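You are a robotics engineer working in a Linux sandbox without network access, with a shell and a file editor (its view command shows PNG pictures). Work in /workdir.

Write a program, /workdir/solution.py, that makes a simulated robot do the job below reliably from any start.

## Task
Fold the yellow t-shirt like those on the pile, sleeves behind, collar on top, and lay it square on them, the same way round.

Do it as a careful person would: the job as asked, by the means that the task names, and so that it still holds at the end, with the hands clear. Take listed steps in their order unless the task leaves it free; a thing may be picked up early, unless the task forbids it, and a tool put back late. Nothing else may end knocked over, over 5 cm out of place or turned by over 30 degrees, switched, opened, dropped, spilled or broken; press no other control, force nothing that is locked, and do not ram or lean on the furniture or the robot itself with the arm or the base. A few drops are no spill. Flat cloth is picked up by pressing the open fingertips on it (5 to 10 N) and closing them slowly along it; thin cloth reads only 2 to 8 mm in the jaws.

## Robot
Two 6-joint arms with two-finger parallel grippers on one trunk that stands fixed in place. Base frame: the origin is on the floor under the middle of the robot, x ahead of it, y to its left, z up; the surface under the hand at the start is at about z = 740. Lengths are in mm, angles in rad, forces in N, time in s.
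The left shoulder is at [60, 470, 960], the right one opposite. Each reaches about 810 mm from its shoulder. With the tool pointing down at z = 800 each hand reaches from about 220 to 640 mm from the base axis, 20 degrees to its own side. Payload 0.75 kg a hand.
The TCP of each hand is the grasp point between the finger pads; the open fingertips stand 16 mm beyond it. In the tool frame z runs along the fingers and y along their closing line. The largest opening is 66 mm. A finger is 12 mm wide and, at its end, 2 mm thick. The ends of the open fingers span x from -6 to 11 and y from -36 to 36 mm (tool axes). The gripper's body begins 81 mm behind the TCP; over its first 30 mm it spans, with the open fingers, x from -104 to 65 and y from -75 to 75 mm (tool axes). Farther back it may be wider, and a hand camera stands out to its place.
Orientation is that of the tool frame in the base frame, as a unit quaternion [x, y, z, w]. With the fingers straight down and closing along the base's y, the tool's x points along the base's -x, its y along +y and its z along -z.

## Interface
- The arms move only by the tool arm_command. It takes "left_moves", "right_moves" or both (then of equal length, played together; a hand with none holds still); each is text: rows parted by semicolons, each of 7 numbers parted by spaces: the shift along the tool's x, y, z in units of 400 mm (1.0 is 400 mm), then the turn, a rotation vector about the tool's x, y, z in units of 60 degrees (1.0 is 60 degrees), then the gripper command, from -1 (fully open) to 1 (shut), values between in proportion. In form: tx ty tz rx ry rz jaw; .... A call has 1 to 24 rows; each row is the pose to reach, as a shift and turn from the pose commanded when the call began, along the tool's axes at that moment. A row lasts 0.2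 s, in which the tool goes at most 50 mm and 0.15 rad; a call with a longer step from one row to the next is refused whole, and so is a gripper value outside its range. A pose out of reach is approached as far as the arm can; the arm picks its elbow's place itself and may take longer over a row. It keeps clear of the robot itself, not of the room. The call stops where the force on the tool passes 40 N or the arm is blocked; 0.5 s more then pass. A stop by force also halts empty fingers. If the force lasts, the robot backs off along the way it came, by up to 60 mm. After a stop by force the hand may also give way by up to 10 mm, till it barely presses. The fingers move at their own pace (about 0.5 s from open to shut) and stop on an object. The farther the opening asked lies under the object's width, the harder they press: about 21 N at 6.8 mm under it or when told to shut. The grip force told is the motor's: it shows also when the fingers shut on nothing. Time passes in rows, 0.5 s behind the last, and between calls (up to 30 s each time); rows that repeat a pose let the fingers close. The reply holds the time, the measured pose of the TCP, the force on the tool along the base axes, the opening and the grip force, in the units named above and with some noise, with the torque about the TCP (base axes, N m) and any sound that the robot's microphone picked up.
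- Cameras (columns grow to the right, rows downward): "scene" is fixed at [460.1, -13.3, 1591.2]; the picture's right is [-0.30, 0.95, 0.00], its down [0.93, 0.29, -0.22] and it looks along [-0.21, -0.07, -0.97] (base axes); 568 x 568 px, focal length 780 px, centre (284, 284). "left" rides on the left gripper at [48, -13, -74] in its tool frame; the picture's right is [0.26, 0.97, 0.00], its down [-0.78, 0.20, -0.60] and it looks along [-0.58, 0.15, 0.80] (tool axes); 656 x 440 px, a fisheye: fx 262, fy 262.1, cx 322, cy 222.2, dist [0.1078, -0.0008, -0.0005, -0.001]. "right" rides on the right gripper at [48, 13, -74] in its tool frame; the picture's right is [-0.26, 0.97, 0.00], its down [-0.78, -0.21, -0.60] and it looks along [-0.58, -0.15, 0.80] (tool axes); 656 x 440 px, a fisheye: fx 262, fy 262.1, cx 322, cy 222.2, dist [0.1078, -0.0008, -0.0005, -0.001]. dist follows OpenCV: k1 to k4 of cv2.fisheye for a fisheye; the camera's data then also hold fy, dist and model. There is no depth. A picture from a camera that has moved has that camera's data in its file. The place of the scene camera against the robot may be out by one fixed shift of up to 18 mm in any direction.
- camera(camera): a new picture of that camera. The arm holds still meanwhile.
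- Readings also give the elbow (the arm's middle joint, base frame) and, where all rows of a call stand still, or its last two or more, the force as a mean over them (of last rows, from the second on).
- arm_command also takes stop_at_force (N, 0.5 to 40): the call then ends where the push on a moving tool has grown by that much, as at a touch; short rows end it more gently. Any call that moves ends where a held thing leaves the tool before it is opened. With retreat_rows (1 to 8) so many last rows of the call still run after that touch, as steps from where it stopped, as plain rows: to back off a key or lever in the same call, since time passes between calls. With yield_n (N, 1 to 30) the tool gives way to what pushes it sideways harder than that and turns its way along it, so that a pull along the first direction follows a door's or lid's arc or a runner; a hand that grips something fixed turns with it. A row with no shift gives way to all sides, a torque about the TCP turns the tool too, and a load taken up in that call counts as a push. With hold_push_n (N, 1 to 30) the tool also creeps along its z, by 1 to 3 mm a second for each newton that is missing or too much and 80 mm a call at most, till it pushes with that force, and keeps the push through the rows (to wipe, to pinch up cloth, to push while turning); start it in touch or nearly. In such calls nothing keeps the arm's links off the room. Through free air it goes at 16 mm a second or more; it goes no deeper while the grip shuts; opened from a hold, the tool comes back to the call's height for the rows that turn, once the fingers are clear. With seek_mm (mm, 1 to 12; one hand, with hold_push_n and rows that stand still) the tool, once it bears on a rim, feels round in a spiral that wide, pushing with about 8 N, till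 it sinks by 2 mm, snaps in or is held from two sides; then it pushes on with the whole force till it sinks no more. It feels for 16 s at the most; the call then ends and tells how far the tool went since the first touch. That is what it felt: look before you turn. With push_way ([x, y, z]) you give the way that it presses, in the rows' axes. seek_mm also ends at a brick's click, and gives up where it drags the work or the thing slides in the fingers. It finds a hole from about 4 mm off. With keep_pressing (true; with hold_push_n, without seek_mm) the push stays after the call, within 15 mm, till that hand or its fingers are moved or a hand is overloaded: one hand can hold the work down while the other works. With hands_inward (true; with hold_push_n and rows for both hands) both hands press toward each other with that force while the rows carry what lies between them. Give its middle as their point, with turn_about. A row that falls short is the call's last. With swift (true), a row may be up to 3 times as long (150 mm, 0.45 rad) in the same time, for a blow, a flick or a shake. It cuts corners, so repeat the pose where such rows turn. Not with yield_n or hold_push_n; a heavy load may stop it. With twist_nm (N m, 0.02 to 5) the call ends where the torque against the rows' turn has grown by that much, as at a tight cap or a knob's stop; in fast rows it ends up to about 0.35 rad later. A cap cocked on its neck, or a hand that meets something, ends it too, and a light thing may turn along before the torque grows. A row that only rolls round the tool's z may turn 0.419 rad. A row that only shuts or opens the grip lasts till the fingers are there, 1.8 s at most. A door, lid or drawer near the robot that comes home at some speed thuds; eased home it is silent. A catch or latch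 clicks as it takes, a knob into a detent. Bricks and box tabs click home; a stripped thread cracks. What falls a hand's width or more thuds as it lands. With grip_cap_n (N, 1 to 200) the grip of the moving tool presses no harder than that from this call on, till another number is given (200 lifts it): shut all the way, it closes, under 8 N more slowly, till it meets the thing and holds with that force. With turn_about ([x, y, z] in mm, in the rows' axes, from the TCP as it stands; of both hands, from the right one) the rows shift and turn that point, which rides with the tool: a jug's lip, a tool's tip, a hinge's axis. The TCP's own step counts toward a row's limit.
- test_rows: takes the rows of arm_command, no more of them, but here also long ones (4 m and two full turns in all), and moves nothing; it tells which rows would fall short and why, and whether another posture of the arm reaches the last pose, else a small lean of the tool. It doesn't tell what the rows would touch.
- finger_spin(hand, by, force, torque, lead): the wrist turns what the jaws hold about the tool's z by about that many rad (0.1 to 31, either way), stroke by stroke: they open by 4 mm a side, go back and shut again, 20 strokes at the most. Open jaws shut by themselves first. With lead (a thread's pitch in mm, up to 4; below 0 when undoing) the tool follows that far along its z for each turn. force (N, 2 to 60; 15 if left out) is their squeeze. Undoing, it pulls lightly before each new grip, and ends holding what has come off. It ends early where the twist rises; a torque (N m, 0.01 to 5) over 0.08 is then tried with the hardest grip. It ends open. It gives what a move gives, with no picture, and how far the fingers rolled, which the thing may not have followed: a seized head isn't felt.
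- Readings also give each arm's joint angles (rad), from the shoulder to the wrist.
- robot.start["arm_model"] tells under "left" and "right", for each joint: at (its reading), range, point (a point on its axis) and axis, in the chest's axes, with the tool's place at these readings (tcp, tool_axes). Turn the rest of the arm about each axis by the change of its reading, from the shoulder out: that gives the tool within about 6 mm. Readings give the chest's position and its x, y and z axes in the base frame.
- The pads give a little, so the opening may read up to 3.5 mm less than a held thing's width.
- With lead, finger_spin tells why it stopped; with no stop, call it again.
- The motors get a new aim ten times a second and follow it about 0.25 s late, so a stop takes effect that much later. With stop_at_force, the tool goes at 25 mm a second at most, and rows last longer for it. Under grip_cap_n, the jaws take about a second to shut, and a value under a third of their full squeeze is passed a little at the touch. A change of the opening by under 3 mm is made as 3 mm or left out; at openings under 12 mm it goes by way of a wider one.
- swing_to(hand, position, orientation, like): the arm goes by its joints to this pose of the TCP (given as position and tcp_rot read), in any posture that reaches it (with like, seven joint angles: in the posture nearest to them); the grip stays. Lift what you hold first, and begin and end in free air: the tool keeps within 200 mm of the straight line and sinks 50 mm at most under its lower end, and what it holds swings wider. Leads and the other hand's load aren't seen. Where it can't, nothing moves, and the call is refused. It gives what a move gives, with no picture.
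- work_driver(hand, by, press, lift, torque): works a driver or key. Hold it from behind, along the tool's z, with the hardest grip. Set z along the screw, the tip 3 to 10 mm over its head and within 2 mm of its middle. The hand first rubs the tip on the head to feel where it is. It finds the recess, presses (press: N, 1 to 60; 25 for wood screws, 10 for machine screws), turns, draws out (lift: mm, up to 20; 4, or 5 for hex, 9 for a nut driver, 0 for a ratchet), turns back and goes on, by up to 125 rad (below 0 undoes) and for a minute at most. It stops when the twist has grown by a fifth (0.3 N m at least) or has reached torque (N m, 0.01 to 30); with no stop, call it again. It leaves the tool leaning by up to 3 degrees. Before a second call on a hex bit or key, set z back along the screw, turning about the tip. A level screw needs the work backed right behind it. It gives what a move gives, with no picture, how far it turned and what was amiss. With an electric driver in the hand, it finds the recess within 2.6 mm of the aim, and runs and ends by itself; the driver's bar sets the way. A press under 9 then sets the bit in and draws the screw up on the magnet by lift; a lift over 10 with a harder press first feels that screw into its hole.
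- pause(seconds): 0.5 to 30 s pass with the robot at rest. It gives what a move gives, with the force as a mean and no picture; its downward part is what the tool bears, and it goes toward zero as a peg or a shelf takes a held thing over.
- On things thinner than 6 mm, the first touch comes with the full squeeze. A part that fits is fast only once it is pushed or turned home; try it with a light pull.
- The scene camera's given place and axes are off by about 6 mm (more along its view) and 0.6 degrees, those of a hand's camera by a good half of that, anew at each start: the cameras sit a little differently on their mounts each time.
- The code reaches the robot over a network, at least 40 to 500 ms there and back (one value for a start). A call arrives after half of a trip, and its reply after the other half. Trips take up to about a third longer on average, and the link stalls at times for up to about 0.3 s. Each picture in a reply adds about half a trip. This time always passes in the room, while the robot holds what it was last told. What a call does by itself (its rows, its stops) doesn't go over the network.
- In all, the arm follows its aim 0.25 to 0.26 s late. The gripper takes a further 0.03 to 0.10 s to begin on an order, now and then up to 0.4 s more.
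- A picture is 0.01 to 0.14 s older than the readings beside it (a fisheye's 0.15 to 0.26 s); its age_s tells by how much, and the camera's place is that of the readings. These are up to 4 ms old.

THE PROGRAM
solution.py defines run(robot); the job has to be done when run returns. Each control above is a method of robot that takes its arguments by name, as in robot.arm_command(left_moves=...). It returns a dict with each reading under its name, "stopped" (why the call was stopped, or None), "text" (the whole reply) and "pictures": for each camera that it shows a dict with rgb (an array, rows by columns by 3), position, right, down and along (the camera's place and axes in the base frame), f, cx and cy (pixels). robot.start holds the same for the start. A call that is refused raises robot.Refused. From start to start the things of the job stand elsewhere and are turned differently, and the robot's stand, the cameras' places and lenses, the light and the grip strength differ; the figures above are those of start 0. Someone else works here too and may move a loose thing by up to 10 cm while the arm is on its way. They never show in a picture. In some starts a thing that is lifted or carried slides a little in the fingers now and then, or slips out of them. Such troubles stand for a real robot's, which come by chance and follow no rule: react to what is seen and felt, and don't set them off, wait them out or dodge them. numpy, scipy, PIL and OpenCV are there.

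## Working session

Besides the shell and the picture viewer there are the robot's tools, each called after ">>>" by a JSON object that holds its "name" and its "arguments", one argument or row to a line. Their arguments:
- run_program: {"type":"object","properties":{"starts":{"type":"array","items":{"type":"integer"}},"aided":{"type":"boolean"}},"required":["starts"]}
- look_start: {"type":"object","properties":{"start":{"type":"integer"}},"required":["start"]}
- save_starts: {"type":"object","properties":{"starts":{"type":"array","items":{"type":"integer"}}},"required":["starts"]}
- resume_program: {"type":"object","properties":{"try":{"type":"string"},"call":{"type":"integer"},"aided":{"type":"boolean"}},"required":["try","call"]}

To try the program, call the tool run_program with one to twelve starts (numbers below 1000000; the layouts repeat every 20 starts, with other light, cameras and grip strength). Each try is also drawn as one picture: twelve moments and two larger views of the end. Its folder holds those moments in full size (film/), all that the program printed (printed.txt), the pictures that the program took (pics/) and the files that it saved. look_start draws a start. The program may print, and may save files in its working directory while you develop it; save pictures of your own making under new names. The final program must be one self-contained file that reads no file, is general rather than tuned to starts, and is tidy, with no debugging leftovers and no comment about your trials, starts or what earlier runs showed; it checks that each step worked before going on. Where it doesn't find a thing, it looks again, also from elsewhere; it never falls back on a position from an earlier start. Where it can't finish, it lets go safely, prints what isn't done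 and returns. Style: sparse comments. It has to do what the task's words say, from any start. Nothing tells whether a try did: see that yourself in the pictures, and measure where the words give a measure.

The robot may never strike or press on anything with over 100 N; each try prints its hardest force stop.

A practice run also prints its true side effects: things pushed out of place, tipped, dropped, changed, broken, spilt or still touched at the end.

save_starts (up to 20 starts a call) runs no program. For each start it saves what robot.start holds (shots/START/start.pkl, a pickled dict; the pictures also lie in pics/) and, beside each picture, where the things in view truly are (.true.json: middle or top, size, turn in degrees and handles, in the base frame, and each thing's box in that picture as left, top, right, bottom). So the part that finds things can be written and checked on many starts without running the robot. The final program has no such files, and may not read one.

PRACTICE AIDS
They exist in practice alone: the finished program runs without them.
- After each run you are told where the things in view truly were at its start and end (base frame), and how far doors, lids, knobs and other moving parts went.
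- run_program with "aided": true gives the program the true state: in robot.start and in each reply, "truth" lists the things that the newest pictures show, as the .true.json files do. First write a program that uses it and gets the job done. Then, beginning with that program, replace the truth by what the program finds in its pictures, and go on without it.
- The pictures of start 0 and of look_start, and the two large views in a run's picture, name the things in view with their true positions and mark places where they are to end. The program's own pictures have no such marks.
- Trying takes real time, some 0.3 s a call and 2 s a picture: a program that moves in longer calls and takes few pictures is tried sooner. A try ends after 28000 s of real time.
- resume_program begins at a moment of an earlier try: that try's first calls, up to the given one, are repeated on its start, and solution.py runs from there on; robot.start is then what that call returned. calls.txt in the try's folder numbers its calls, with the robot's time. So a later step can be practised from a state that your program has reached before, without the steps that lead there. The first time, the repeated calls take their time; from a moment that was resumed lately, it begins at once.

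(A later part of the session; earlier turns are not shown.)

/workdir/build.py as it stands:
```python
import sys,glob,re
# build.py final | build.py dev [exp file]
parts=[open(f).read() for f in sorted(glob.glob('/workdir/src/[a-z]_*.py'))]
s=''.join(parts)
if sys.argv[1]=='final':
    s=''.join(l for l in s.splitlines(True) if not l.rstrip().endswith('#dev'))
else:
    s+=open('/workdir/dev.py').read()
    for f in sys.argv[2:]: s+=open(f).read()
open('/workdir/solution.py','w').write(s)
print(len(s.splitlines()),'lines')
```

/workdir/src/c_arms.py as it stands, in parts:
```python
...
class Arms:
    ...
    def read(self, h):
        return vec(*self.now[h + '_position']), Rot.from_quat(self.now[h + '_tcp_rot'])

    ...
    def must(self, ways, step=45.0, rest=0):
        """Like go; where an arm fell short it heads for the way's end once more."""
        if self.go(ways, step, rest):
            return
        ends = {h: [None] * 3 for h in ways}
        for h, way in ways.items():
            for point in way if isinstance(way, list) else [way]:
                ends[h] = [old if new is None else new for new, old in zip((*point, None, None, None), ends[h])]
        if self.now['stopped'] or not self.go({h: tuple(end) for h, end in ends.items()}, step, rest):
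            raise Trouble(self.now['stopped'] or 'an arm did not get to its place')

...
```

```bash
cd /workdir && sed -n 374p solution.py; python - <<'E'
import re
f='/workdir/src/c_arms.py'; L=open(f).read().splitlines(True)
for i,l in enumerate(L):
    if len(l)>151 and '#dev' not in l:
        print(l)
        L[i]=l.replace(", rest):\n",", rest):\n") 
E
grep -n "out of reach' in key" src/c_arms.py; awk 'length>150 && !/#dev/{print FILENAME":"FNR}' src/*.py
```

```text
            self.now = self.robot.swing_to(hand=h, position=p.tolist(), orientation=q.as_quat().tolist(), like=list(self.robot.start[h + '_joint angles']))
            self.now = self.robot.swing_to(hand=h, position=p.tolist(), orientation=q.as_quat().tolist(), like=list(self.robot.start[h + '_joint angles']))

78:            if self.now['stopped'] or any('out of reach' in key and value for key, value in self.now.items()):
src/c_arms.py:110
```

```bash
cd /workdir && sed -i "110s/tolist(), like=list/tolist(),\n                                           like=list/" src/c_arms.py && python build.py final && sed -n 370,380p solution.py && timeout 300 python dry5.py 2>&1 | tail -2; cp src/*.py old/src059/; cp solution.py old/final059.py; md5sum solution.py
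```

```text
1336 lines
    def rest(self, h, tip, r):
        """Swing a hand to a place in a posture like the first one, which also unwinds its wrist."""
        p, q = self.order(h, tip, r)
        try:
            self.now = self.robot.swing_to(hand=h, position=p.tolist(), orientation=q.as_quat().tolist(),
                                           like=list(self.robot.start[h + '_joint angles']))
        except self.robot.Refused:
            self.go({h: (tip, r)})
            return
        self.stay(h)

Done: the shirt lies folded on the pile.
578.6000000000004 209
51400f3fc40f9db55de113a1dd88f765  solution.py
```

>>> {"name": "run_program", "arguments": {
  "starts": [104,105,106,107,108,109,110,111,112,113,114,115]
}}

```text
start 104: the program ran to its end; ended at 977 s after 466 calls; force stops 0; side effects: none; picture: runs/059_start104/film.png
truly, at the start (base frame, mm): yellow t-shirt middle [544.0, 57.0, 775.0], its own corners (two of the hem, then the upper outer ends) [[467.0, 81.0, 742.0], [545.0, 80.0, 741.0], [535.0, -43.0, 741.0], [504.0, 142.0, 743.0]], the middle of its top edge [621.0, -17.0, 742.0], 17% lying open; folded yellow t-shirt middle [466.0, -347.0, 771.0], turned -94.0 degrees; folded yellow t-shirt middle [475.0, -347.0, 750.0], turned -96.0 degrees
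truly, at the end (base frame, mm): yellow t-shirt middle [469.0, -343.0, 796.0], its own corners (two of the hem, then the upper outer ends) [[560.0, -358.0, 783.0], [574.0, -411.0, 783.0], [508.0, -298.0, 799.0], [473.0, -362.0, 782.0]], the middle of its top edge [584.0, -376.0, 787.0], 27% lying open; folded yellow t-shirt middle [469.0, -347.0, 771.0], turned -102.0 degrees; folded yellow t-shirt middle [472.0, -350.0, 750.0], turned -103.0 degrees
Trouble: the shirt does not lie neatly on the pile
Done: the shirt lies folded on the pile.

start 105: the program ran to its end; ended at 1056 s after 486 calls; force stops 0; side effects: none; picture: runs/059_start105/film.png
truly, at the start (base frame, mm): yellow t-shirt middle [447.0, 14.0, 775.0], its own corners (two of the hem, then the upper outer ends) [[366.0, 9.0, 742.0], [439.0, 36.0, 741.0], [474.0, -82.0, 741.0], [378.0, 80.0, 743.0]], the middle of its top edge [545.0, -27.0, 742.0], 17% lying open; folded yellow t-shirt middle [480.0, -408.0, 771.0], turned -99.0 degrees; folded yellow t-shirt middle [489.0, -412.0, 750.0], turned -102.0 degrees
truly, at the end (base frame, mm): yellow t-shirt middle [468.0, -403.0, 793.0], its own corners (two of the hem, then the upper outer ends) [[575.0, -400.0, 783.0], [562.0, -474.0, 791.0], [509.0, -372.0, 791.0], [471.0, -425.0, 782.0]], the middle of its top edge [588.0, -426.0, 787.0], 29% lying open; folded yellow t-shirt middle [478.0, -403.0, 771.0], turned -100.0 degrees; folded yellow t-shirt middle [480.0, -407.0, 750.0], turned -102.0 degrees
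Trouble: stopped in row 24 (right hand): the held thing left the tool; the commanded pose is now the measured one
Trouble: stopped in row 1 (right hand): the held thing left the tool; the commanded pose is now the measured one
Trouble: the shirt is not halved evenly
Done: the shirt lies folded on the pile.

start 106: the program ran to its end; ended at 461 s after 215 calls; force stops 0; side effects: none; picture: runs/059_start106/film.png
truly, at the start (base frame, mm): yellow t-shirt middle [463.0, 68.0, 775.0], its own corners (two of the hem, then the upper outer ends) [[389.0, 100.0, 742.0], [466.0, 90.0, 741.0], [444.0, -31.0, 741.0], [431.0, 157.0, 743.0]], the middle of its top edge [532.0, -14.0, 742.0], 17% lying open; folded yellow t-shirt middle [417.0, -376.0, 771.0], turned -101.0 degrees
truly, at the end (base frame, mm): yellow t-shirt middle [403.0, -363.0, 794.0], its own corners (two of the hem, then the upper outer ends) [[514.0, -378.0, 783.0], [491.0, -403.0, 792.0], [427.0, -329.0, 791.0], [392.0, -390.0, 782.0]], the middle of its top edge [515.0, -393.0, 794.0], 28% lying open; folded yellow t-shirt middle [414.0, -364.0, 771.0], turned -106.0 degrees; folded yellow t-shirt middle [419.0, -369.0, 750.0], turned -107.0 degrees
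Done: the shirt lies folded on the pile.

start 107: the program ran to its end; ended at 2128 s after 891 calls; force stops 2, the hardest at 40 N; side effects: none; picture: runs/059_start107/film.png
truly, at the start (base frame, mm): yellow t-shirt middle [430.0, -3.0, 775.0], its own corners (two of the hem, then the upper outer ends) [[350.0, -15.0, 742.0], [421.0, 18.0, 741.0], [465.0, -97.0, 741.0], [356.0, 56.0, 743.0]], the middle of its top edge [531.0, -36.0, 742.0], 17% lying open; folded yellow t-shirt middle [391.0, -498.0, 771.0], turned -81.0 degrees; folded yellow t-shirt middle [402.0, -486.0, 750.0], turned -84.0 degrees
truly, at the end (base frame, mm): yellow t-shirt middle [381.0, -495.0, 795.0], its own corners (two of the hem, then the upper outer ends) [[470.0, -501.0, 783.0], [513.0, -567.0, 782.0], [400.0, -455.0, 801.0], [394.0, -512.0, 782.0]], the middle of its top edge [496.0, -495.0, 788.0], 27% lying open; folded yellow t-shirt middle [391.0, -490.0, 771.0], turned -86.0 degrees; folded yellow t-shirt middle [402.0, -484.0, 750.0], turned -87.0 degrees
Trouble: stopped in row 1 (right hand): the held thing left the tool; the commanded pose is now the measured one
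Trouble: an arm did not get to its place
Trouble: the shirt does not lie neatly on the pile
Trouble: stopped in row 1 (left hand): the held thing left the tool; the commanded pose is now the measured one
Trouble: the shirt is not halved evenly
Done: the shirt lies folded on the pile.

start 108: the program ran to its end; ended at 816 s after 451 calls; force stops 0; side effects: none; picture: runs/059_start108/film.png
truly, at the start (base frame, mm): yellow t-shirt middle [528.0, 79.0, 775.0], its own corners (two of the hem, then the upper outer ends) [[450.0, 98.0, 742.0], [528.0, 103.0, 741.0], [527.0, -21.0, 741.0], [482.0, 162.0, 743.0]], the middle of its top edge [610.0, 12.0, 742.0], 17% lying open; folded yellow t-shirt middle [498.0, -317.0, 771.0], turned -96.0 degrees; folded yellow t-shirt middle [508.0, -319.0, 750.0], turned -98.0 degrees
truly, at the end (base frame, mm): yellow t-shirt middle [484.0, -313.0, 795.0], its own corners (two of the hem, then the upper outer ends) [[554.0, -342.0, 783.0], [559.0, -350.0, 785.0], [522.0, -280.0, 793.0], [483.0, -342.0, 782.0]], the middle of its top edge [618.0, -334.0, 789.0], 28% lying open; folded yellow t-shirt middle [494.0, -308.0, 771.0], turned -99.0 degrees; folded yellow t-shirt middle [493.0, -317.0, 750.0], turned -99.0 degrees
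Trouble: the shirt does not lie neatly on the pile
Done: the shirt lies folded on the pile.

start 109: the program ran to its end; ended at 2519 s after 1145 calls; force stops 0; side effects: none; picture: runs/059_start109/film.png
truly, at the start (base frame, mm): yellow t-shirt middle [482.0, 53.0, 775.0], its own corners (two of the hem, then the upper outer ends) [[402.0, 61.0, 742.0], [479.0, 76.0, 741.0], [494.0, -46.0, 741.0], [425.0, 129.0, 743.0]], the middle of its top edge [572.0, -4.0, 742.0], 17% lying open; folded yellow t-shirt middle [521.0, -379.0, 771.0], turned -106.0 degrees; folded yellow t-shirt middle [531.0, -380.0, 750.0], turned -108.0 degrees
truly, at the end (base frame, mm): yellow t-shirt middle [466.0, 394.0, 770.0], its own corners (two of the hem, then the upper outer ends) [[436.0, 237.0, 744.0], [355.0, 354.0, 742.0], [385.0, 436.0, 751.0], [488.0, 291.0, 757.0]], the middle of its top edge [478.0, 435.0, 762.0], 21% lying open
Trouble: the shirt is not halved evenly
Trouble: the shirt is not halved evenly
Trouble: stopped in row 1 (right hand): the held thing left the tool; the commanded pose is now the measured one
Trouble: the shirt does not lie neatly on the pile
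Trouble: stopped in row 1 (right hand): the held thing left the tool; the commanded pose is now the measured one
Trouble: stopped in row 1 (left hand): the held thing left the tool; the commanded pose is now the measured one
Trouble: stopped in row 1 (right hand): the held thing left the tool; the commanded pose is now the measured one
Trouble: stopped in row 4 (left hand): the held thing left the tool; the commanded pose is now the measured one
Not done: the shirt does not lie neatly folded on the pile.

start 110: the program ran to its end; ended at 469 s after 214 calls; force stops 0; side effects: none; picture: runs/059_start110/film.png
truly, at the start (base frame, mm): yellow t-shirt middle [401.0, -36.0, 775.0], its own corners (two of the hem, then the upper outer ends) [[323.0, -14.0, 742.0], [401.0, -13.0, 741.0], [395.0, -136.0, 741.0], [358.0, 48.0, 743.0]], the middle of its top edge [480.0, -107.0, 742.0], 17% lying open; folded yellow t-shirt middle [469.0, -354.0, 771.0], turned -71.0 degrees; folded yellow t-shirt middle [478.0, -341.0, 750.0], turned -74.0 degrees
truly, at the end (base frame, mm): yellow t-shirt middle [441.0, -367.0, 795.0], its own corners (two of the hem, then the upper outer ends) [[533.0, -300.0, 783.0], [530.0, -355.0, 791.0], [493.0, -437.0, 796.0], [441.0, -387.0, 783.0]], the middle of its top edge [564.0, -333.0, 785.0], 29% lying open; folded yellow t-shirt middle [447.0, -354.0, 771.0], turned -78.0 degrees; folded yellow t-shirt middle [451.0, -344.0, 750.0], turned -82.0 degrees
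Done: the shirt lies folded on the pile.

start 111: the program ran to its end; ended at 542 s after 269 calls; force stops 0; side effects: none; picture: runs/059_start111/film.png
truly, at the start (base frame, mm): yellow t-shirt middle [450.0, 88.0, 775.0], its own corners (two of the hem, then the upper outer ends) [[371.0, 105.0, 742.0], [449.0, 111.0, 741.0], [451.0, -12.0, 741.0], [402.0, 169.0, 743.0]], the middle of its top edge [533.0, 22.0, 742.0], 17% lying open; folded yellow t-shirt middle [415.0, -292.0, 771.0], turned -92.0 degrees; folded yellow t-shirt middle [424.0, -291.0, 750.0], turned -95.0 degrees
truly, at the end (base frame, mm): yellow t-shirt middle [413.0, -289.0, 794.0], its own corners (two of the hem, then the upper outer ends) [[527.0, -278.0, 783.0], [505.0, -342.0, 788.0], [425.0, -253.0, 790.0], [401.0, -312.0, 782.0]], the middle of its top edge [531.0, -302.0, 790.0], 29% lying open; folded yellow t-shirt middle [423.0, -284.0, 771.0], turned -95.0 degrees; folded yellow t-shirt middle [428.0, -288.0, 750.0], turned -100.0 degrees
Done: the shirt lies folded on the pile.

start 112: the program ran to its end; ended at 389 s after 205 calls; force stops 0; side effects: none; picture: runs/059_start112/film.png
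truly, at the start (base frame, mm): yellow t-shirt middle [382.0, 55.0, 775.0], its own corners (two of the hem, then the upper outer ends) [[303.0, 35.0, 742.0], [370.0, 75.0, 741.0], [426.0, -35.0, 741.0], [302.0, 106.0, 743.0]], the middle of its top edge [485.0, 32.0, 742.0], 17% lying open; folded yellow t-shirt middle [476.0, -235.0, 771.0], turned -83.0 degrees; folded yellow t-shirt middle [488.0, -225.0, 750.0], turned -86.0 degrees
truly, at the end (base frame, mm): yellow t-shirt middle [477.0, -236.0, 796.0], its own corners (two of the hem, then the upper outer ends) [[558.0, -251.0, 784.0], [599.0, -266.0, 783.0], [510.0, -189.0, 801.0], [495.0, -264.0, 782.0]], the middle of its top edge [606.0, -238.0, 786.0], 28% lying open; folded yellow t-shirt middle [492.0, -240.0, 771.0], turned -84.0 degrees; folded yellow t-shirt middle [493.0, -246.0, 750.0], turned -86.0 degrees
Done: the shirt lies folded on the pile.

start 113: the program ran to its end; ended at 933 s after 418 calls; force stops 0; side effects: none; picture: runs/059_start113/film.png
truly, at the start (base frame, mm): yellow t-shirt middle [445.0, 217.0, 775.0], its own corners (two of the hem, then the upper outer ends) [[365.0, 218.0, 742.0], [440.0, 239.0, 741.0], [465.0, 118.0, 741.0], [382.0, 287.0, 743.0]], the middle of its top edge [540.0, 168.0, 742.0], 17% lying open; folded yellow t-shirt middle [425.0, -195.0, 771.0], turned -82.0 degrees; folded yellow t-shirt middle [437.0, -184.0, 750.0], turned -85.0 degrees
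truly, at the end (base frame, mm): yellow t-shirt middle [422.0, -190.0, 795.0], its own corners (two of the hem, then the upper outer ends) [[519.0, -200.0, 783.0], [523.0, -233.0, 791.0], [465.0, -157.0, 801.0], [419.0, -210.0, 783.0]], the middle of its top edge [536.0, -214.0, 791.0], 28% lying open; folded yellow t-shirt middle [434.0, -194.0, 771.0], turned -106.0 degrees; folded yellow t-shirt middle [435.0, -203.0, 750.0], turned -109.0 degrees
Trouble: the shirt is not halved evenly
Done: the shirt lies folded on the pile.

start 114: the program ran to its end; ended at 557 s after 304 calls; force stops 0; side effects: none; picture: runs/059_start114/film.png
truly, at the start (base frame, mm): yellow t-shirt middle [416.0, -13.0, 775.0], its own corners (two of the hem, then the upper outer ends) [[336.0, -5.0, 742.0], [413.0, 10.0, 741.0], [429.0, -112.0, 741.0], [359.0, 62.0, 743.0]], the middle of its top edge [507.0, -69.0, 742.0], 17% lying open; folded yellow t-shirt middle [460.0, -315.0, 771.0], turned -87.0 degrees; folded yellow t-shirt middle [471.0, -308.0, 750.0], turned -89.0 degrees
truly, at the end (base frame, mm): yellow t-shirt middle [443.0, -316.0, 797.0], its own corners (two of the hem, then the upper outer ends) [[520.0, -357.0, 786.0], [556.0, -396.0, 783.0], [444.0, -285.0, 805.0], [447.0, -304.0, 782.0]], the middle of its top edge [557.0, -328.0, 788.0], 26% lying open; folded yellow t-shirt middle [464.0, -310.0, 771.0], turned -97.0 degrees; folded yellow t-shirt middle [465.0, -317.0, 750.0], turned -99.0 degrees
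Done: the shirt lies folded on the pile.

start 115: the program ran to its end; ended at 792 s after 355 calls; force stops 0; side effects: none; picture: runs/059_start115/film.png
truly, at the start (base frame, mm): yellow t-shirt middle [414.0, -48.0, 775.0], its own corners (two of the hem, then the upper outer ends) [[333.0, -49.0, 742.0], [408.0, -26.0, 741.0], [436.0, -146.0, 741.0], [349.0, 21.0, 743.0]], the middle of its top edge [510.0, -95.0, 742.0], 17% lying open
truly, at the end (base frame, mm): yellow t-shirt middle [433.0, -447.0, 795.0], its own corners (two of the hem, then the upper outer ends) [[514.0, -393.0, 783.0], [553.0, -445.0, 792.0], [499.0, -515.0, 788.0], [443.0, -471.0, 783.0]], the middle of its top edge [539.0, -393.0, 786.0], 28% lying open; folded yellow t-shirt middle [431.0, -438.0, 771.0], turned -66.0 degrees; folded yellow t-shirt middle [437.0, -430.0, 750.0], turned -69.0 degrees
Trouble: the shirt is not halved evenly
Done: the shirt lies folded on the pile.
```

```bash
cd /workdir; ls runs/059_start113 runs/059_start113/film; ls runs/059_start113/pics | tail -8; cat > ver.py <<'E'
import sys,glob,cv2,numpy as np
run=sys.argv[1]; ims=[]
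for d in sorted(glob.glob(f'runs/{run}_*'),key=lambda d:int(d.split('start')[-1])):
    P=sorted(glob.glob(d+'/pics/*_right.png'),key=lambda p:int(p.split('/')[-1].split('_')[0]))
    a=cv2.imread(P[-1])[0:330,130:530]; a=cv2.resize(a,None,fx=1.2,fy=1.2,interpolation=cv2.INTER_CUBIC)
    cv2.putText(a,d.split('start')[-1],(5,22),0,0.8,(0,0,255),2); ims.append(a)
while len(ims)%4: ims.append(ims[0]*0)
cv2.imwrite('v/m.png',np.vstack([np.hstack(ims[i:i+4]) for i in range(0,len(ims),4)]))
E
python ver.py 059
```

```text
runs/059_start113:
calls.txt
film
film.png
pics
printed.txt
solution.py

runs/059_start113/film:
00_0s.png
01_42s.png
02_78s.png
03_124s.png
04_160s.png
05_231s.png
06_288s.png
07_402s.png
08_505s.png
09_694s.png
10_818s.png
11_933s.png
463_right.json
463_right.png
465_left.json
465_left.png
466_right.json
466_right.png
468_right.json
468_right.png
```

View /workdir/v/m.png

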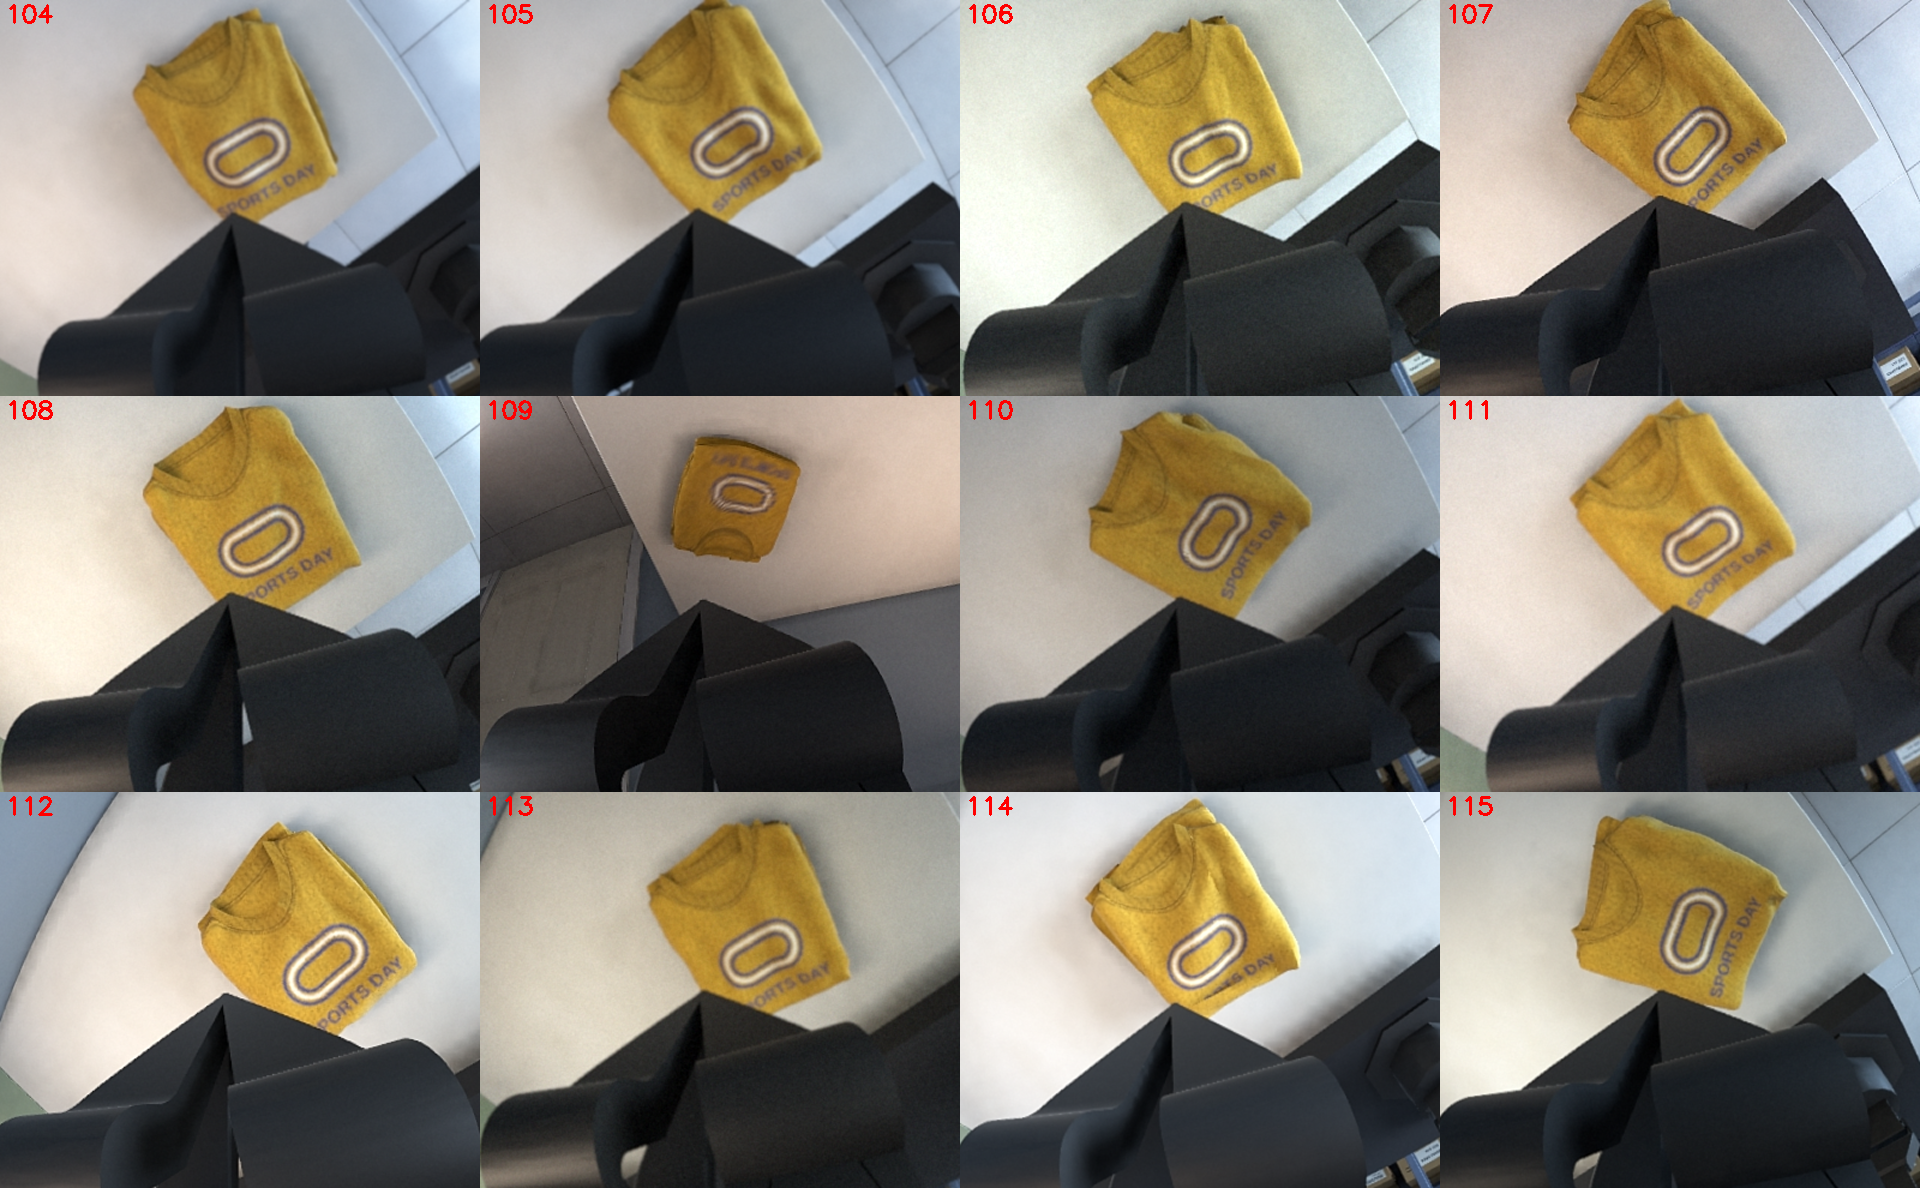

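```bash
cd /workdir && md5sum solution.py old/final059.py && wc -l solution.py && grep -nE "open\(|pickle|truth|imwrite|np\.save|np\.load|\.save\(" solution.py; grep -n "#" solution.py | head -50; ls runs | grep 059; ls runs/059_start114
```

```text
51400f3fc40f9db55de113a1dd88f765  solution.py
51400f3fc40f9db55de113a1dd88f765  old/final059.py
1336 solution.py
67:# ---------------------------------------------------------------- the arms' geometry
122:# ---------------------------------------------------------------- cameras
269:# ---------------------------------------------------------------- moving
411:# ---------------------------------------------------------------- the table from above
536:# ---------------------------------------------------------------- the shirt's shape
538:# Half of the outline in the shirt's own axes: across from the middle, up from the hem.
666:# ---------------------------------------------------------------- handling cloth
672:# The rows of a pinch: the share of the last push down, the mm eased off, and how far the fingers have shut.
740:            # The soft joints give more, and let the tips creep outward, the farther the arm reaches.
831:        # A flap that stays up in the first hanging is left lying by the second lift.
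838:# ---------------------------------------------------------------- the pile
869:            # The print lies toward the end away from the collar.
995:# ---------------------------------------------------------------- the job
1032:        # Turns own points to the wearer's left and right side.
1101:    # The left hand faces a little outward, which keeps its wrist off the right one.
1159:    # ------------------------------------------------------------ opening the shirt out
1213:    # ------------------------------------------------------------ folding
1226:        # Each further draping draws the lower half out flatter.
1255:        # At the collar's end the pinch has to catch the hem's half too.
059_start104
059_start105
059_start106
059_start107
059_start108
059_start109
059_start110
059_start111
059_start112
059_start113
059_start114
059_start115
calls.txt
film
film.png
pics
printed.txt
solution.py
```

View /workdir/runs/059_start114/film.png

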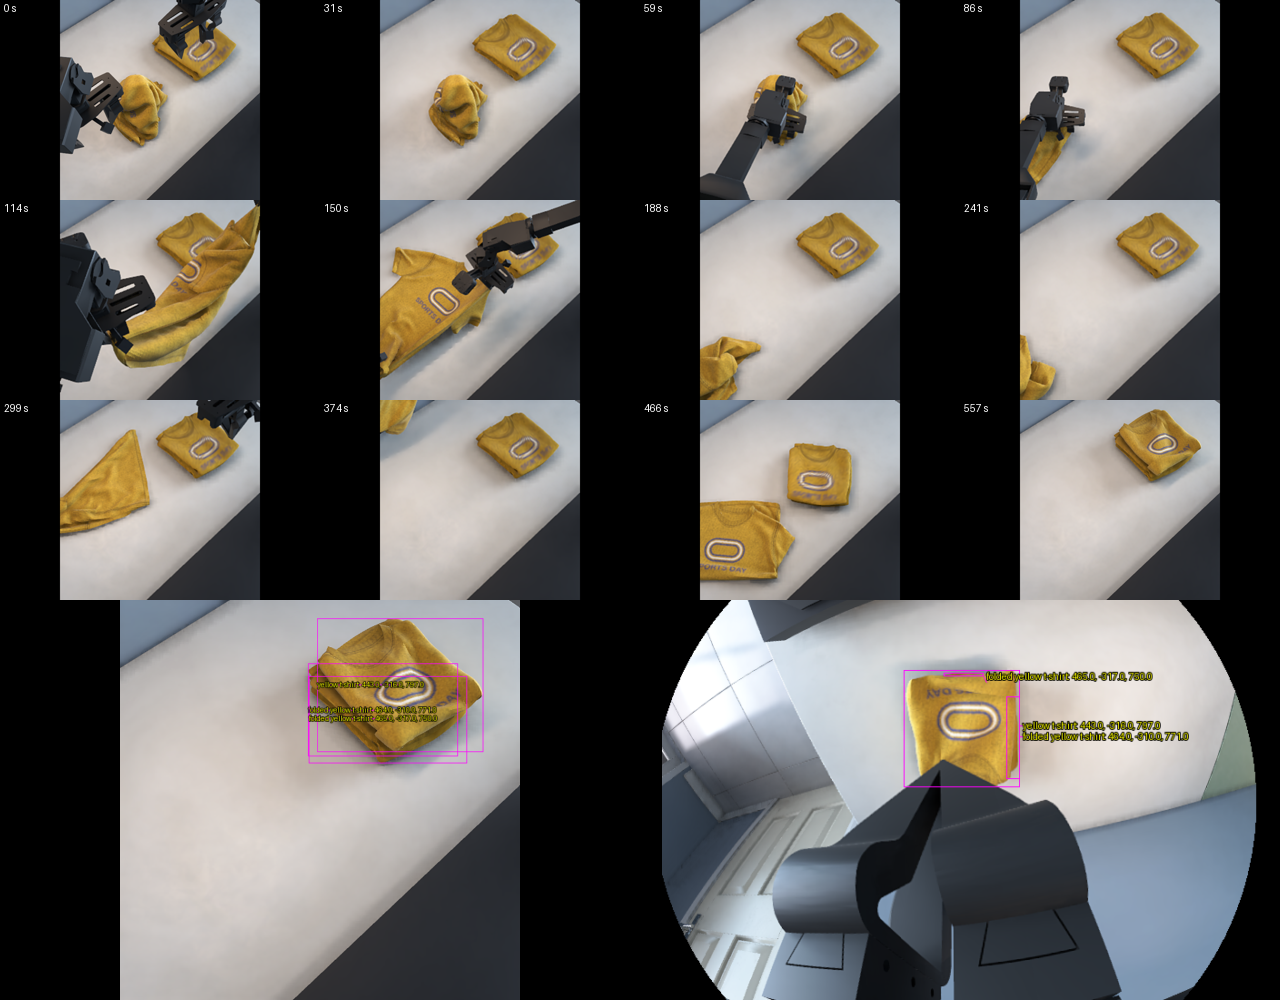

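View /workdir/runs/059_start110/film.png

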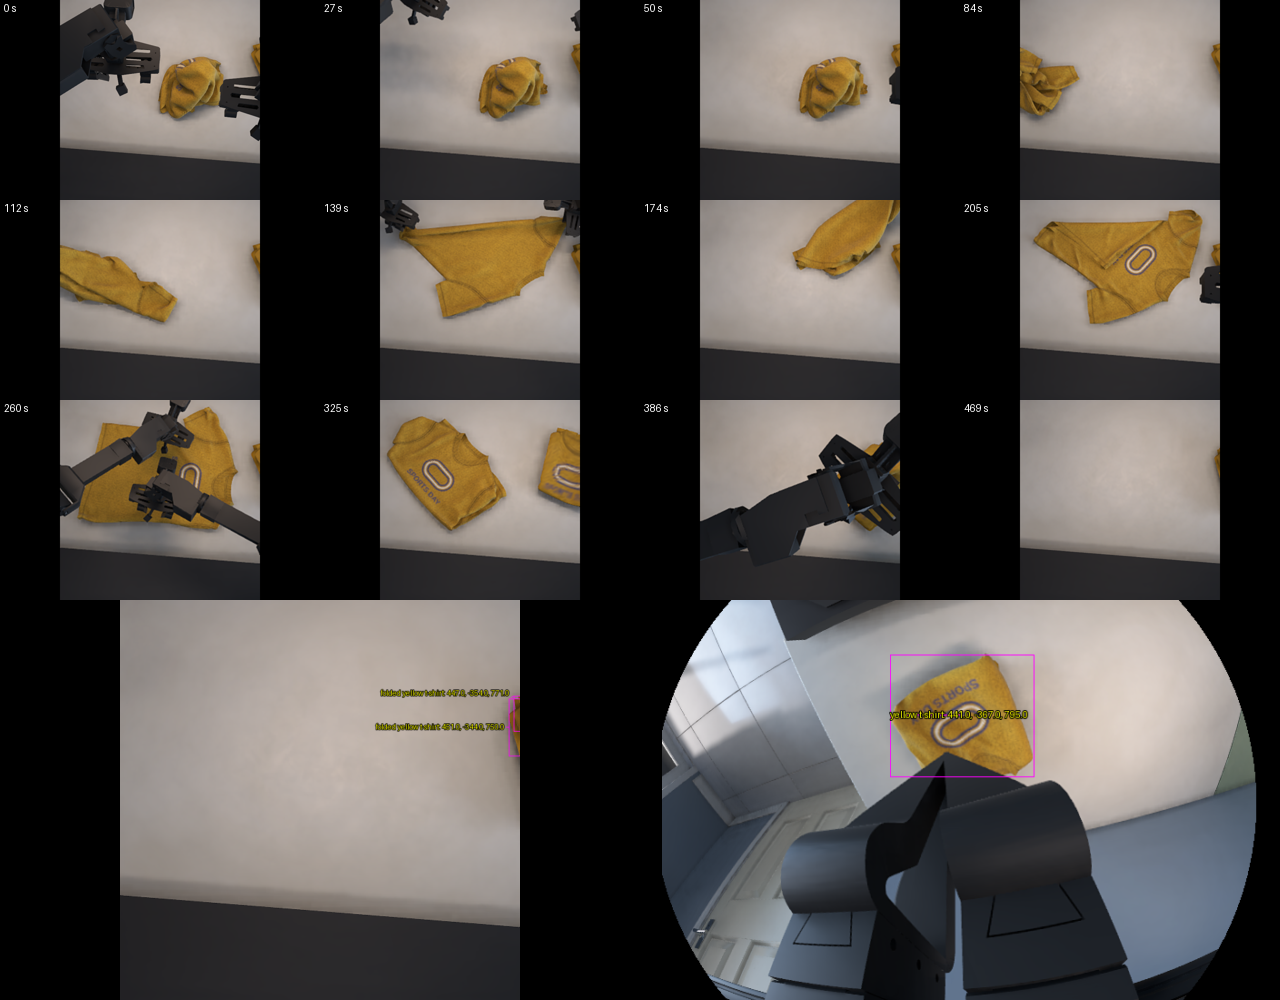

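View /workdir/runs/059_start113/film.png

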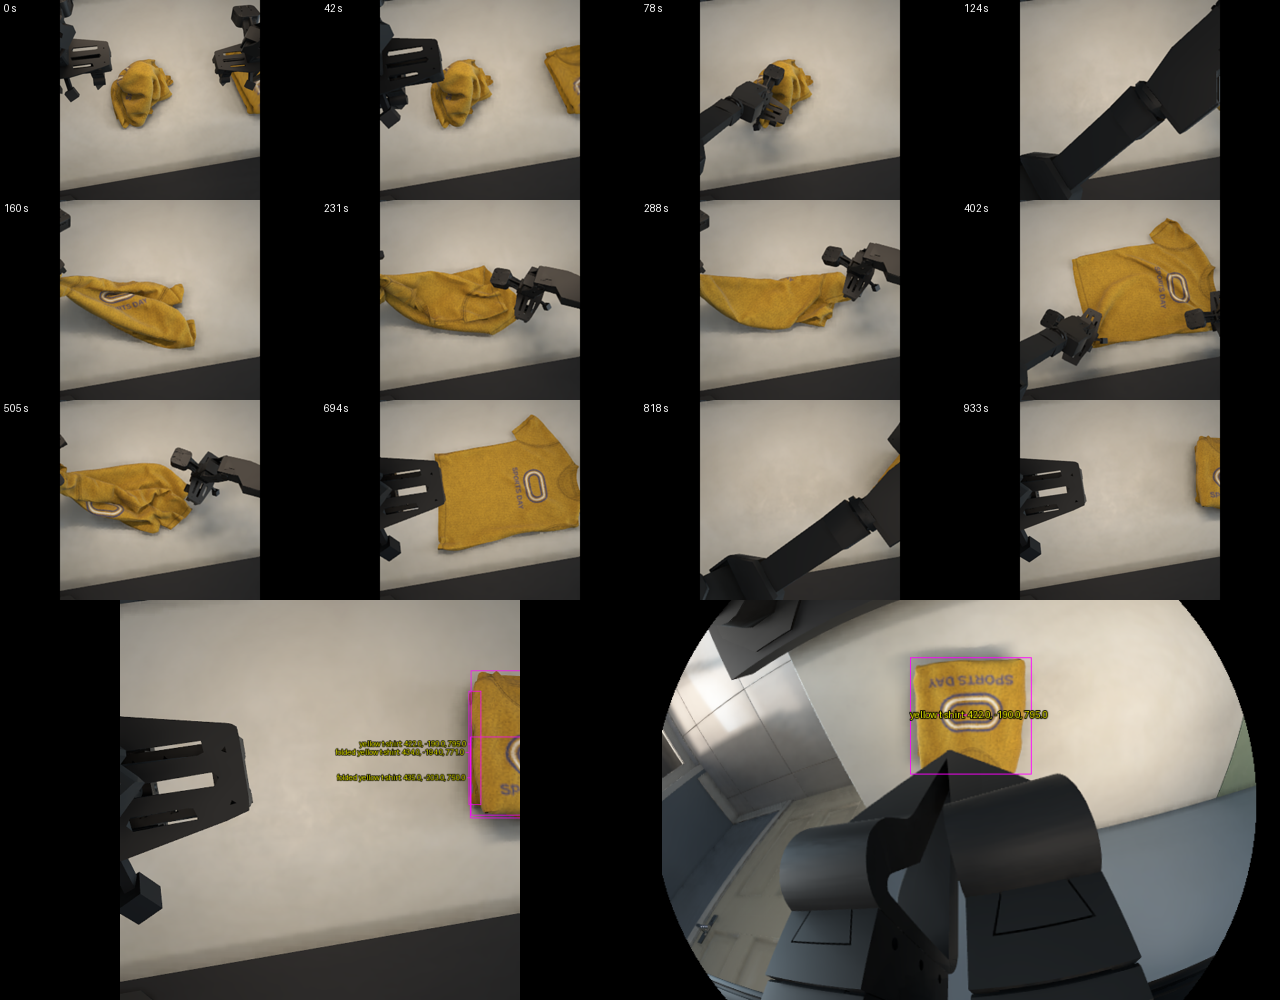

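```bash
cd /workdir && cat runs/059_start114/printed.txt | tail -30; ls runs/059_start114/film; ls runs/059_start114/pics | tail -30; cat ver.py; sed -n 838,995p solution.py
```

```text
Done: the shirt lies folded on the pile.
00_0s.png
01_31s.png
02_59s.png
03_86s.png
04_114s.png
05_150s.png
06_188s.png
07_241s.png
08_299s.png
09_374s.png
10_466s.png
11_557s.png
316_right.json
316_right.png
318_right.json
318_right.png
324_left.json
324_left.png
325_right.json
325_right.png
327_left.json
327_left.png
328_right.json
328_right.png
332_left.json
332_left.png
333_right.json
333_right.png
335_left.json
335_left.png
336_right.json
336_right.png
338_left.json
338_left.png
339_right.json
339_right.png
342_left.json
342_left.png
343_right.json
343_right.png
345_right.json
345_right.png
import sys,glob,cv2,numpy as np
run=sys.argv[1]; ims=[]
for d in sorted(glob.glob(f'runs/{run}_*'),key=lambda d:int(d.split('start')[-1])):
    P=sorted(glob.glob(d+'/pics/*_right.png'),key=lambda p:int(p.split('/')[-1].split('_')[0]))
    a=cv2.imread(P[-1])[0:330,130:530]; a=cv2.resize(a,None,fx=1.2,fy=1.2,interpolation=cv2.INTER_CUBIC)
    cv2.putText(a,d.split('start')[-1],(5,22),0,0.8,(0,0,255),2); ims.append(a)
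while len(ims)%4: ims.append(ims[0]*0)
cv2.imwrite('v/m.png',np.vstack([np.hstack(ims[i:i+4]) for i in range(0,len(ims),4)]))
# ---------------------------------------------------------------- the pile

PILE_HALF = vec(122.0, 107.0)
PILE_TOP = TABLE + 41
SQUARE = vec((1, 1), (1, -1), (-1, -1), (-1, 1))


class Pile(Pose):
    """Its middle and the bearing of its collar. Its sides are numbered by the quarter turns from that to their inward normal."""

    def corners(self, margin=0.0):
        return np.array([self.place(*corner) for corner in SQUARE * (PILE_HALF + margin)])

    def solid(self):
        return np.array([at(corner, z) for corner in self.corners(14.0) for z in (TABLE, PILE_TOP + 4)])

    def beside(self, side, offset, gap):
        return Pose(self.place(8.0, 0.0), self.angle + 90 * side).place(-PILE_HALF[side % 2] - gap, offset)

    def pushed(self, side, offset, slant, length):
        """Where a push on a side leaves the pile; it turns by how far the push passes its middle."""
        turn = -np.degrees((offset + PILE_HALF[side % 2] * slant) * length / 98.0 ** 2)
        chord = length * np.sinc(turn / 360)
        return Pile(Pose(self.middle, self.angle + 90 * side + turn / 2).place(chord, chord * slant), self.angle + turn)


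def find_pile(views):
    mask, printed = from_above(views, PILE_TOP - 10)
    for part in blobs(mask, 30000):
        middle, angle, length, width = rectangle(part)
        if 208 < length < 250 and 190 < width < 235 and part.sum() * CELL ** 2 > 0.88 * length * width and (part & printed).sum() > 80:
            # The print lies toward the end away from the collar.
            collar = bearing(middle - GRID[part & printed].mean(0))
            return fit_pile(mask, Pile(middle, collar + wrap(angle - collar, 90.0)))[0]
    return None


def fit_pile(mask, guess):
    """The pile near guess whose edges follow the mask's rim best, and the share of them that does."""
    field, edge = Field(mask, CORNER, CELL), along(SQUARE * (PILE_HALF - (9, 3)), 8.0)
    edge = edge[(np.abs(edge) < PILE_HALF - 30).any(1)]

    def misses(x):
        return field(x[:2] + edge @ frame(x[2]))

    fits = [optimize.least_squares(misses, vec(*guess.place(*shift), guess.angle + turn), loss='cauchy', f_scale=5.0, x_scale=(2, 2, 1))
            for shift in (vec(0, 0), *(30 * SQUARE)) for turn in (-15, 0, 15)]
    best = min(fits, key=lambda fit: fit.cost)
    return Pile(best.x[:2], guess.angle + wrap(best.x[2] - guess.angle, 90.0)), (np.abs(best.fun) < 12).mean()


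def push_cost(pile, push, edges, shirt):
    """What speaks against a push, in mm. shirt: gives the distance from the shirt."""
    side, offset, slant, length = push
    cost = 14 + 0.03 * length + 20 * slant ** 2 + 0.3 * over(np.abs(offset + 115 * slant), 50)
    for share in (0.0, 0.5, 1.0):
        lies = pile.pushed(side, offset, slant, share * length)
        tips = lies.beside(side, offset, 6 if share == 0.5 else 32)
        arm, (x, y) = tips - shoulder('right')[:2], lies.middle.T
        reach = 590 + 45 * over((arm * polar(lies.angle + 90 * side)).sum(-1) / norm(arm), 0)
        cost += 3 * (over(norm(arm), reach) + over(210, norm(arm)) + over(CHEST, tips[:, 0]) + over(45, shirt(tips)))
        if share:
            cost += 3 * (over(max(edges[0] + 125, 385), x) + over(x, 505) + over(edges[3] + 125, y))
            cost += sum(over(20, shirt(lies.place(*p))) for p in along(SQUARE * PILE_HALF, 76.34))
    return np.where(length > 0, cost, 0.0)


def plan_push(pile, wrong, edges, shirt, rng):
    """The first of up to three pushes after which the pile lies least wrong, by a random search."""
    n = 12000
    low, high = vec(-55, -0.35, -200)[:, None], vec(55, 0.35, 380)[:, None]
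    sides, numbers = rng.integers(4, size=(3, n)), rng.uniform(low, high, (3, 3, n))
    for spread in (0.2, 0.15, 0.1, 0.07, 0.04, 0.02, 0.01):
        lies, cost, lengths = pile, 0.0, np.maximum(numbers[:, 2], vec(15, 0, 0)[:, None])
        pushes = [(sides[k], *numbers[k, :2], lengths[k]) for k in range(3)]
        for push in pushes:
            cost = cost + push_cost(lies, push, edges, shirt)
            lies = lies.pushed(*push)
        cost += wrong(lies) + over(40, lengths[0]) * lengths[1:].any(0)
        best = np.argsort(cost)[:n // 30]
        sides, numbers = (np.tile(a[..., best], 30) for a in (sides, numbers))
        numbers[..., len(best):] += spread * (high - low) * rng.normal(size=(3, 3, n - len(best)))
        numbers = np.clip(numbers, low, high)
    return [values[best[0]] for values in pushes[0]]


def push_way(pile, side, offset, slant, length):
    """The way of the right hand's open fingertips for a push."""
    steps = [(0, 36, 150), (0, 32, 6), *((share, 6, 10) for share in np.linspace(0, 1, 7)), (1, 26, 14), (1, 34, 150)]
    lies = [pile.pushed(side, offset, slant, share * length) for share, _, _ in steps]
    points = [(at(lie.beside(side, offset, gap), TABLE + up), lie.angle + 90 * side) for lie, (_, gap, up) in zip(lies, steps)]
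    back = abs(wrap(points[5][1] - heading('right', points[5][0]))) > 90
    for lean in (14, 8, 2, -4):
        way = [(p, aim(angle + 180, -lean) if back else aim(angle, lean), OPEN) for p, angle in points]
        if all(reaches('right', p - r.apply(TIP * UP), r.apply(UP)) and p[0] - 230 * r.apply(UP)[0] > 212 for p, r, _ in way[1:-1]):
            break
    return way


class Table(Hands):
    """Keeps track of the pile, and slides it."""

    def __init__(self, robot):
        super().__init__(robot)
        self.pile = self.home = None
        self.pushed = self.loaded = False

    def find_pile(self):
        for y in (-300, -130, -480, 0):
            self.note_pile(find_pile(self.survey(y)))
            if self.pile:
                return
        raise Trouble('the pile is not to be seen')

    def note_pile(self, pile):
        """Until the robot has pushed it, the pile belongs wherever it is found."""
        self.pile = pile
        if not self.pushed:
            self.home = pile

    def follow_pile(self, views):
        pile = find_pile(views)
        if pile and 30 < norm(pile.middle - self.pile.middle) < 160:
            self.note_pile(pile)

    def see_pile(self, expected):
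        """Measure the pile from above it (with the shirt on it, the outline of both); returns the pictures."""
        for y in (min(expected.middle[1] - 30, -130), expected.middle[1] + 100):
            views = self.survey(y)
            mask, _ = from_above(views, PILE_TOP + (10 if self.loaded else -10))
            pile, fit = fit_pile(mask, expected)
            pile = pile if fit > 0.5 else find_pile(views)
            if pile:
                self.note_pile(pile)
                return views
        raise Trouble('the pile is not to be seen')

    def slide_pile(self, wrong, shirt=None):
        """Push the pile until wrong(pile), in mm, is small, keeping clear of the mask shirt."""
        gap = (lambda pts: 999.0) if shirt is None else Field(shirt, CORNER, CELL)
        for attempt in range(8):
            if wrong(self.pile) < 14 + attempt:
                return
            push = plan_push(self.pile, wrong, self.edges, gap, np.random.default_rng(attempt))
            way, expected, self.pushed = push_way(self.pile, *push), self.pile, True
            if self.go({'right': way[:2]}, step=49):
                expected = self.pile.pushed(*push)
                self.go({'right': way[2:]}, step=28)
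            self.rise('right')
            self.see_pile(expected)
        if wrong(self.pile) > 28:
            raise Trouble('the pile does not slide to its place')

    def return_pile(self):
        self.slide_pile(lambda pile: 0.7 * np.hypot(norm(pile.middle - self.home.middle), 1.2 * wrap(pile.angle - self.home.angle)))


# ---------------------------------------------------------------- the job
```

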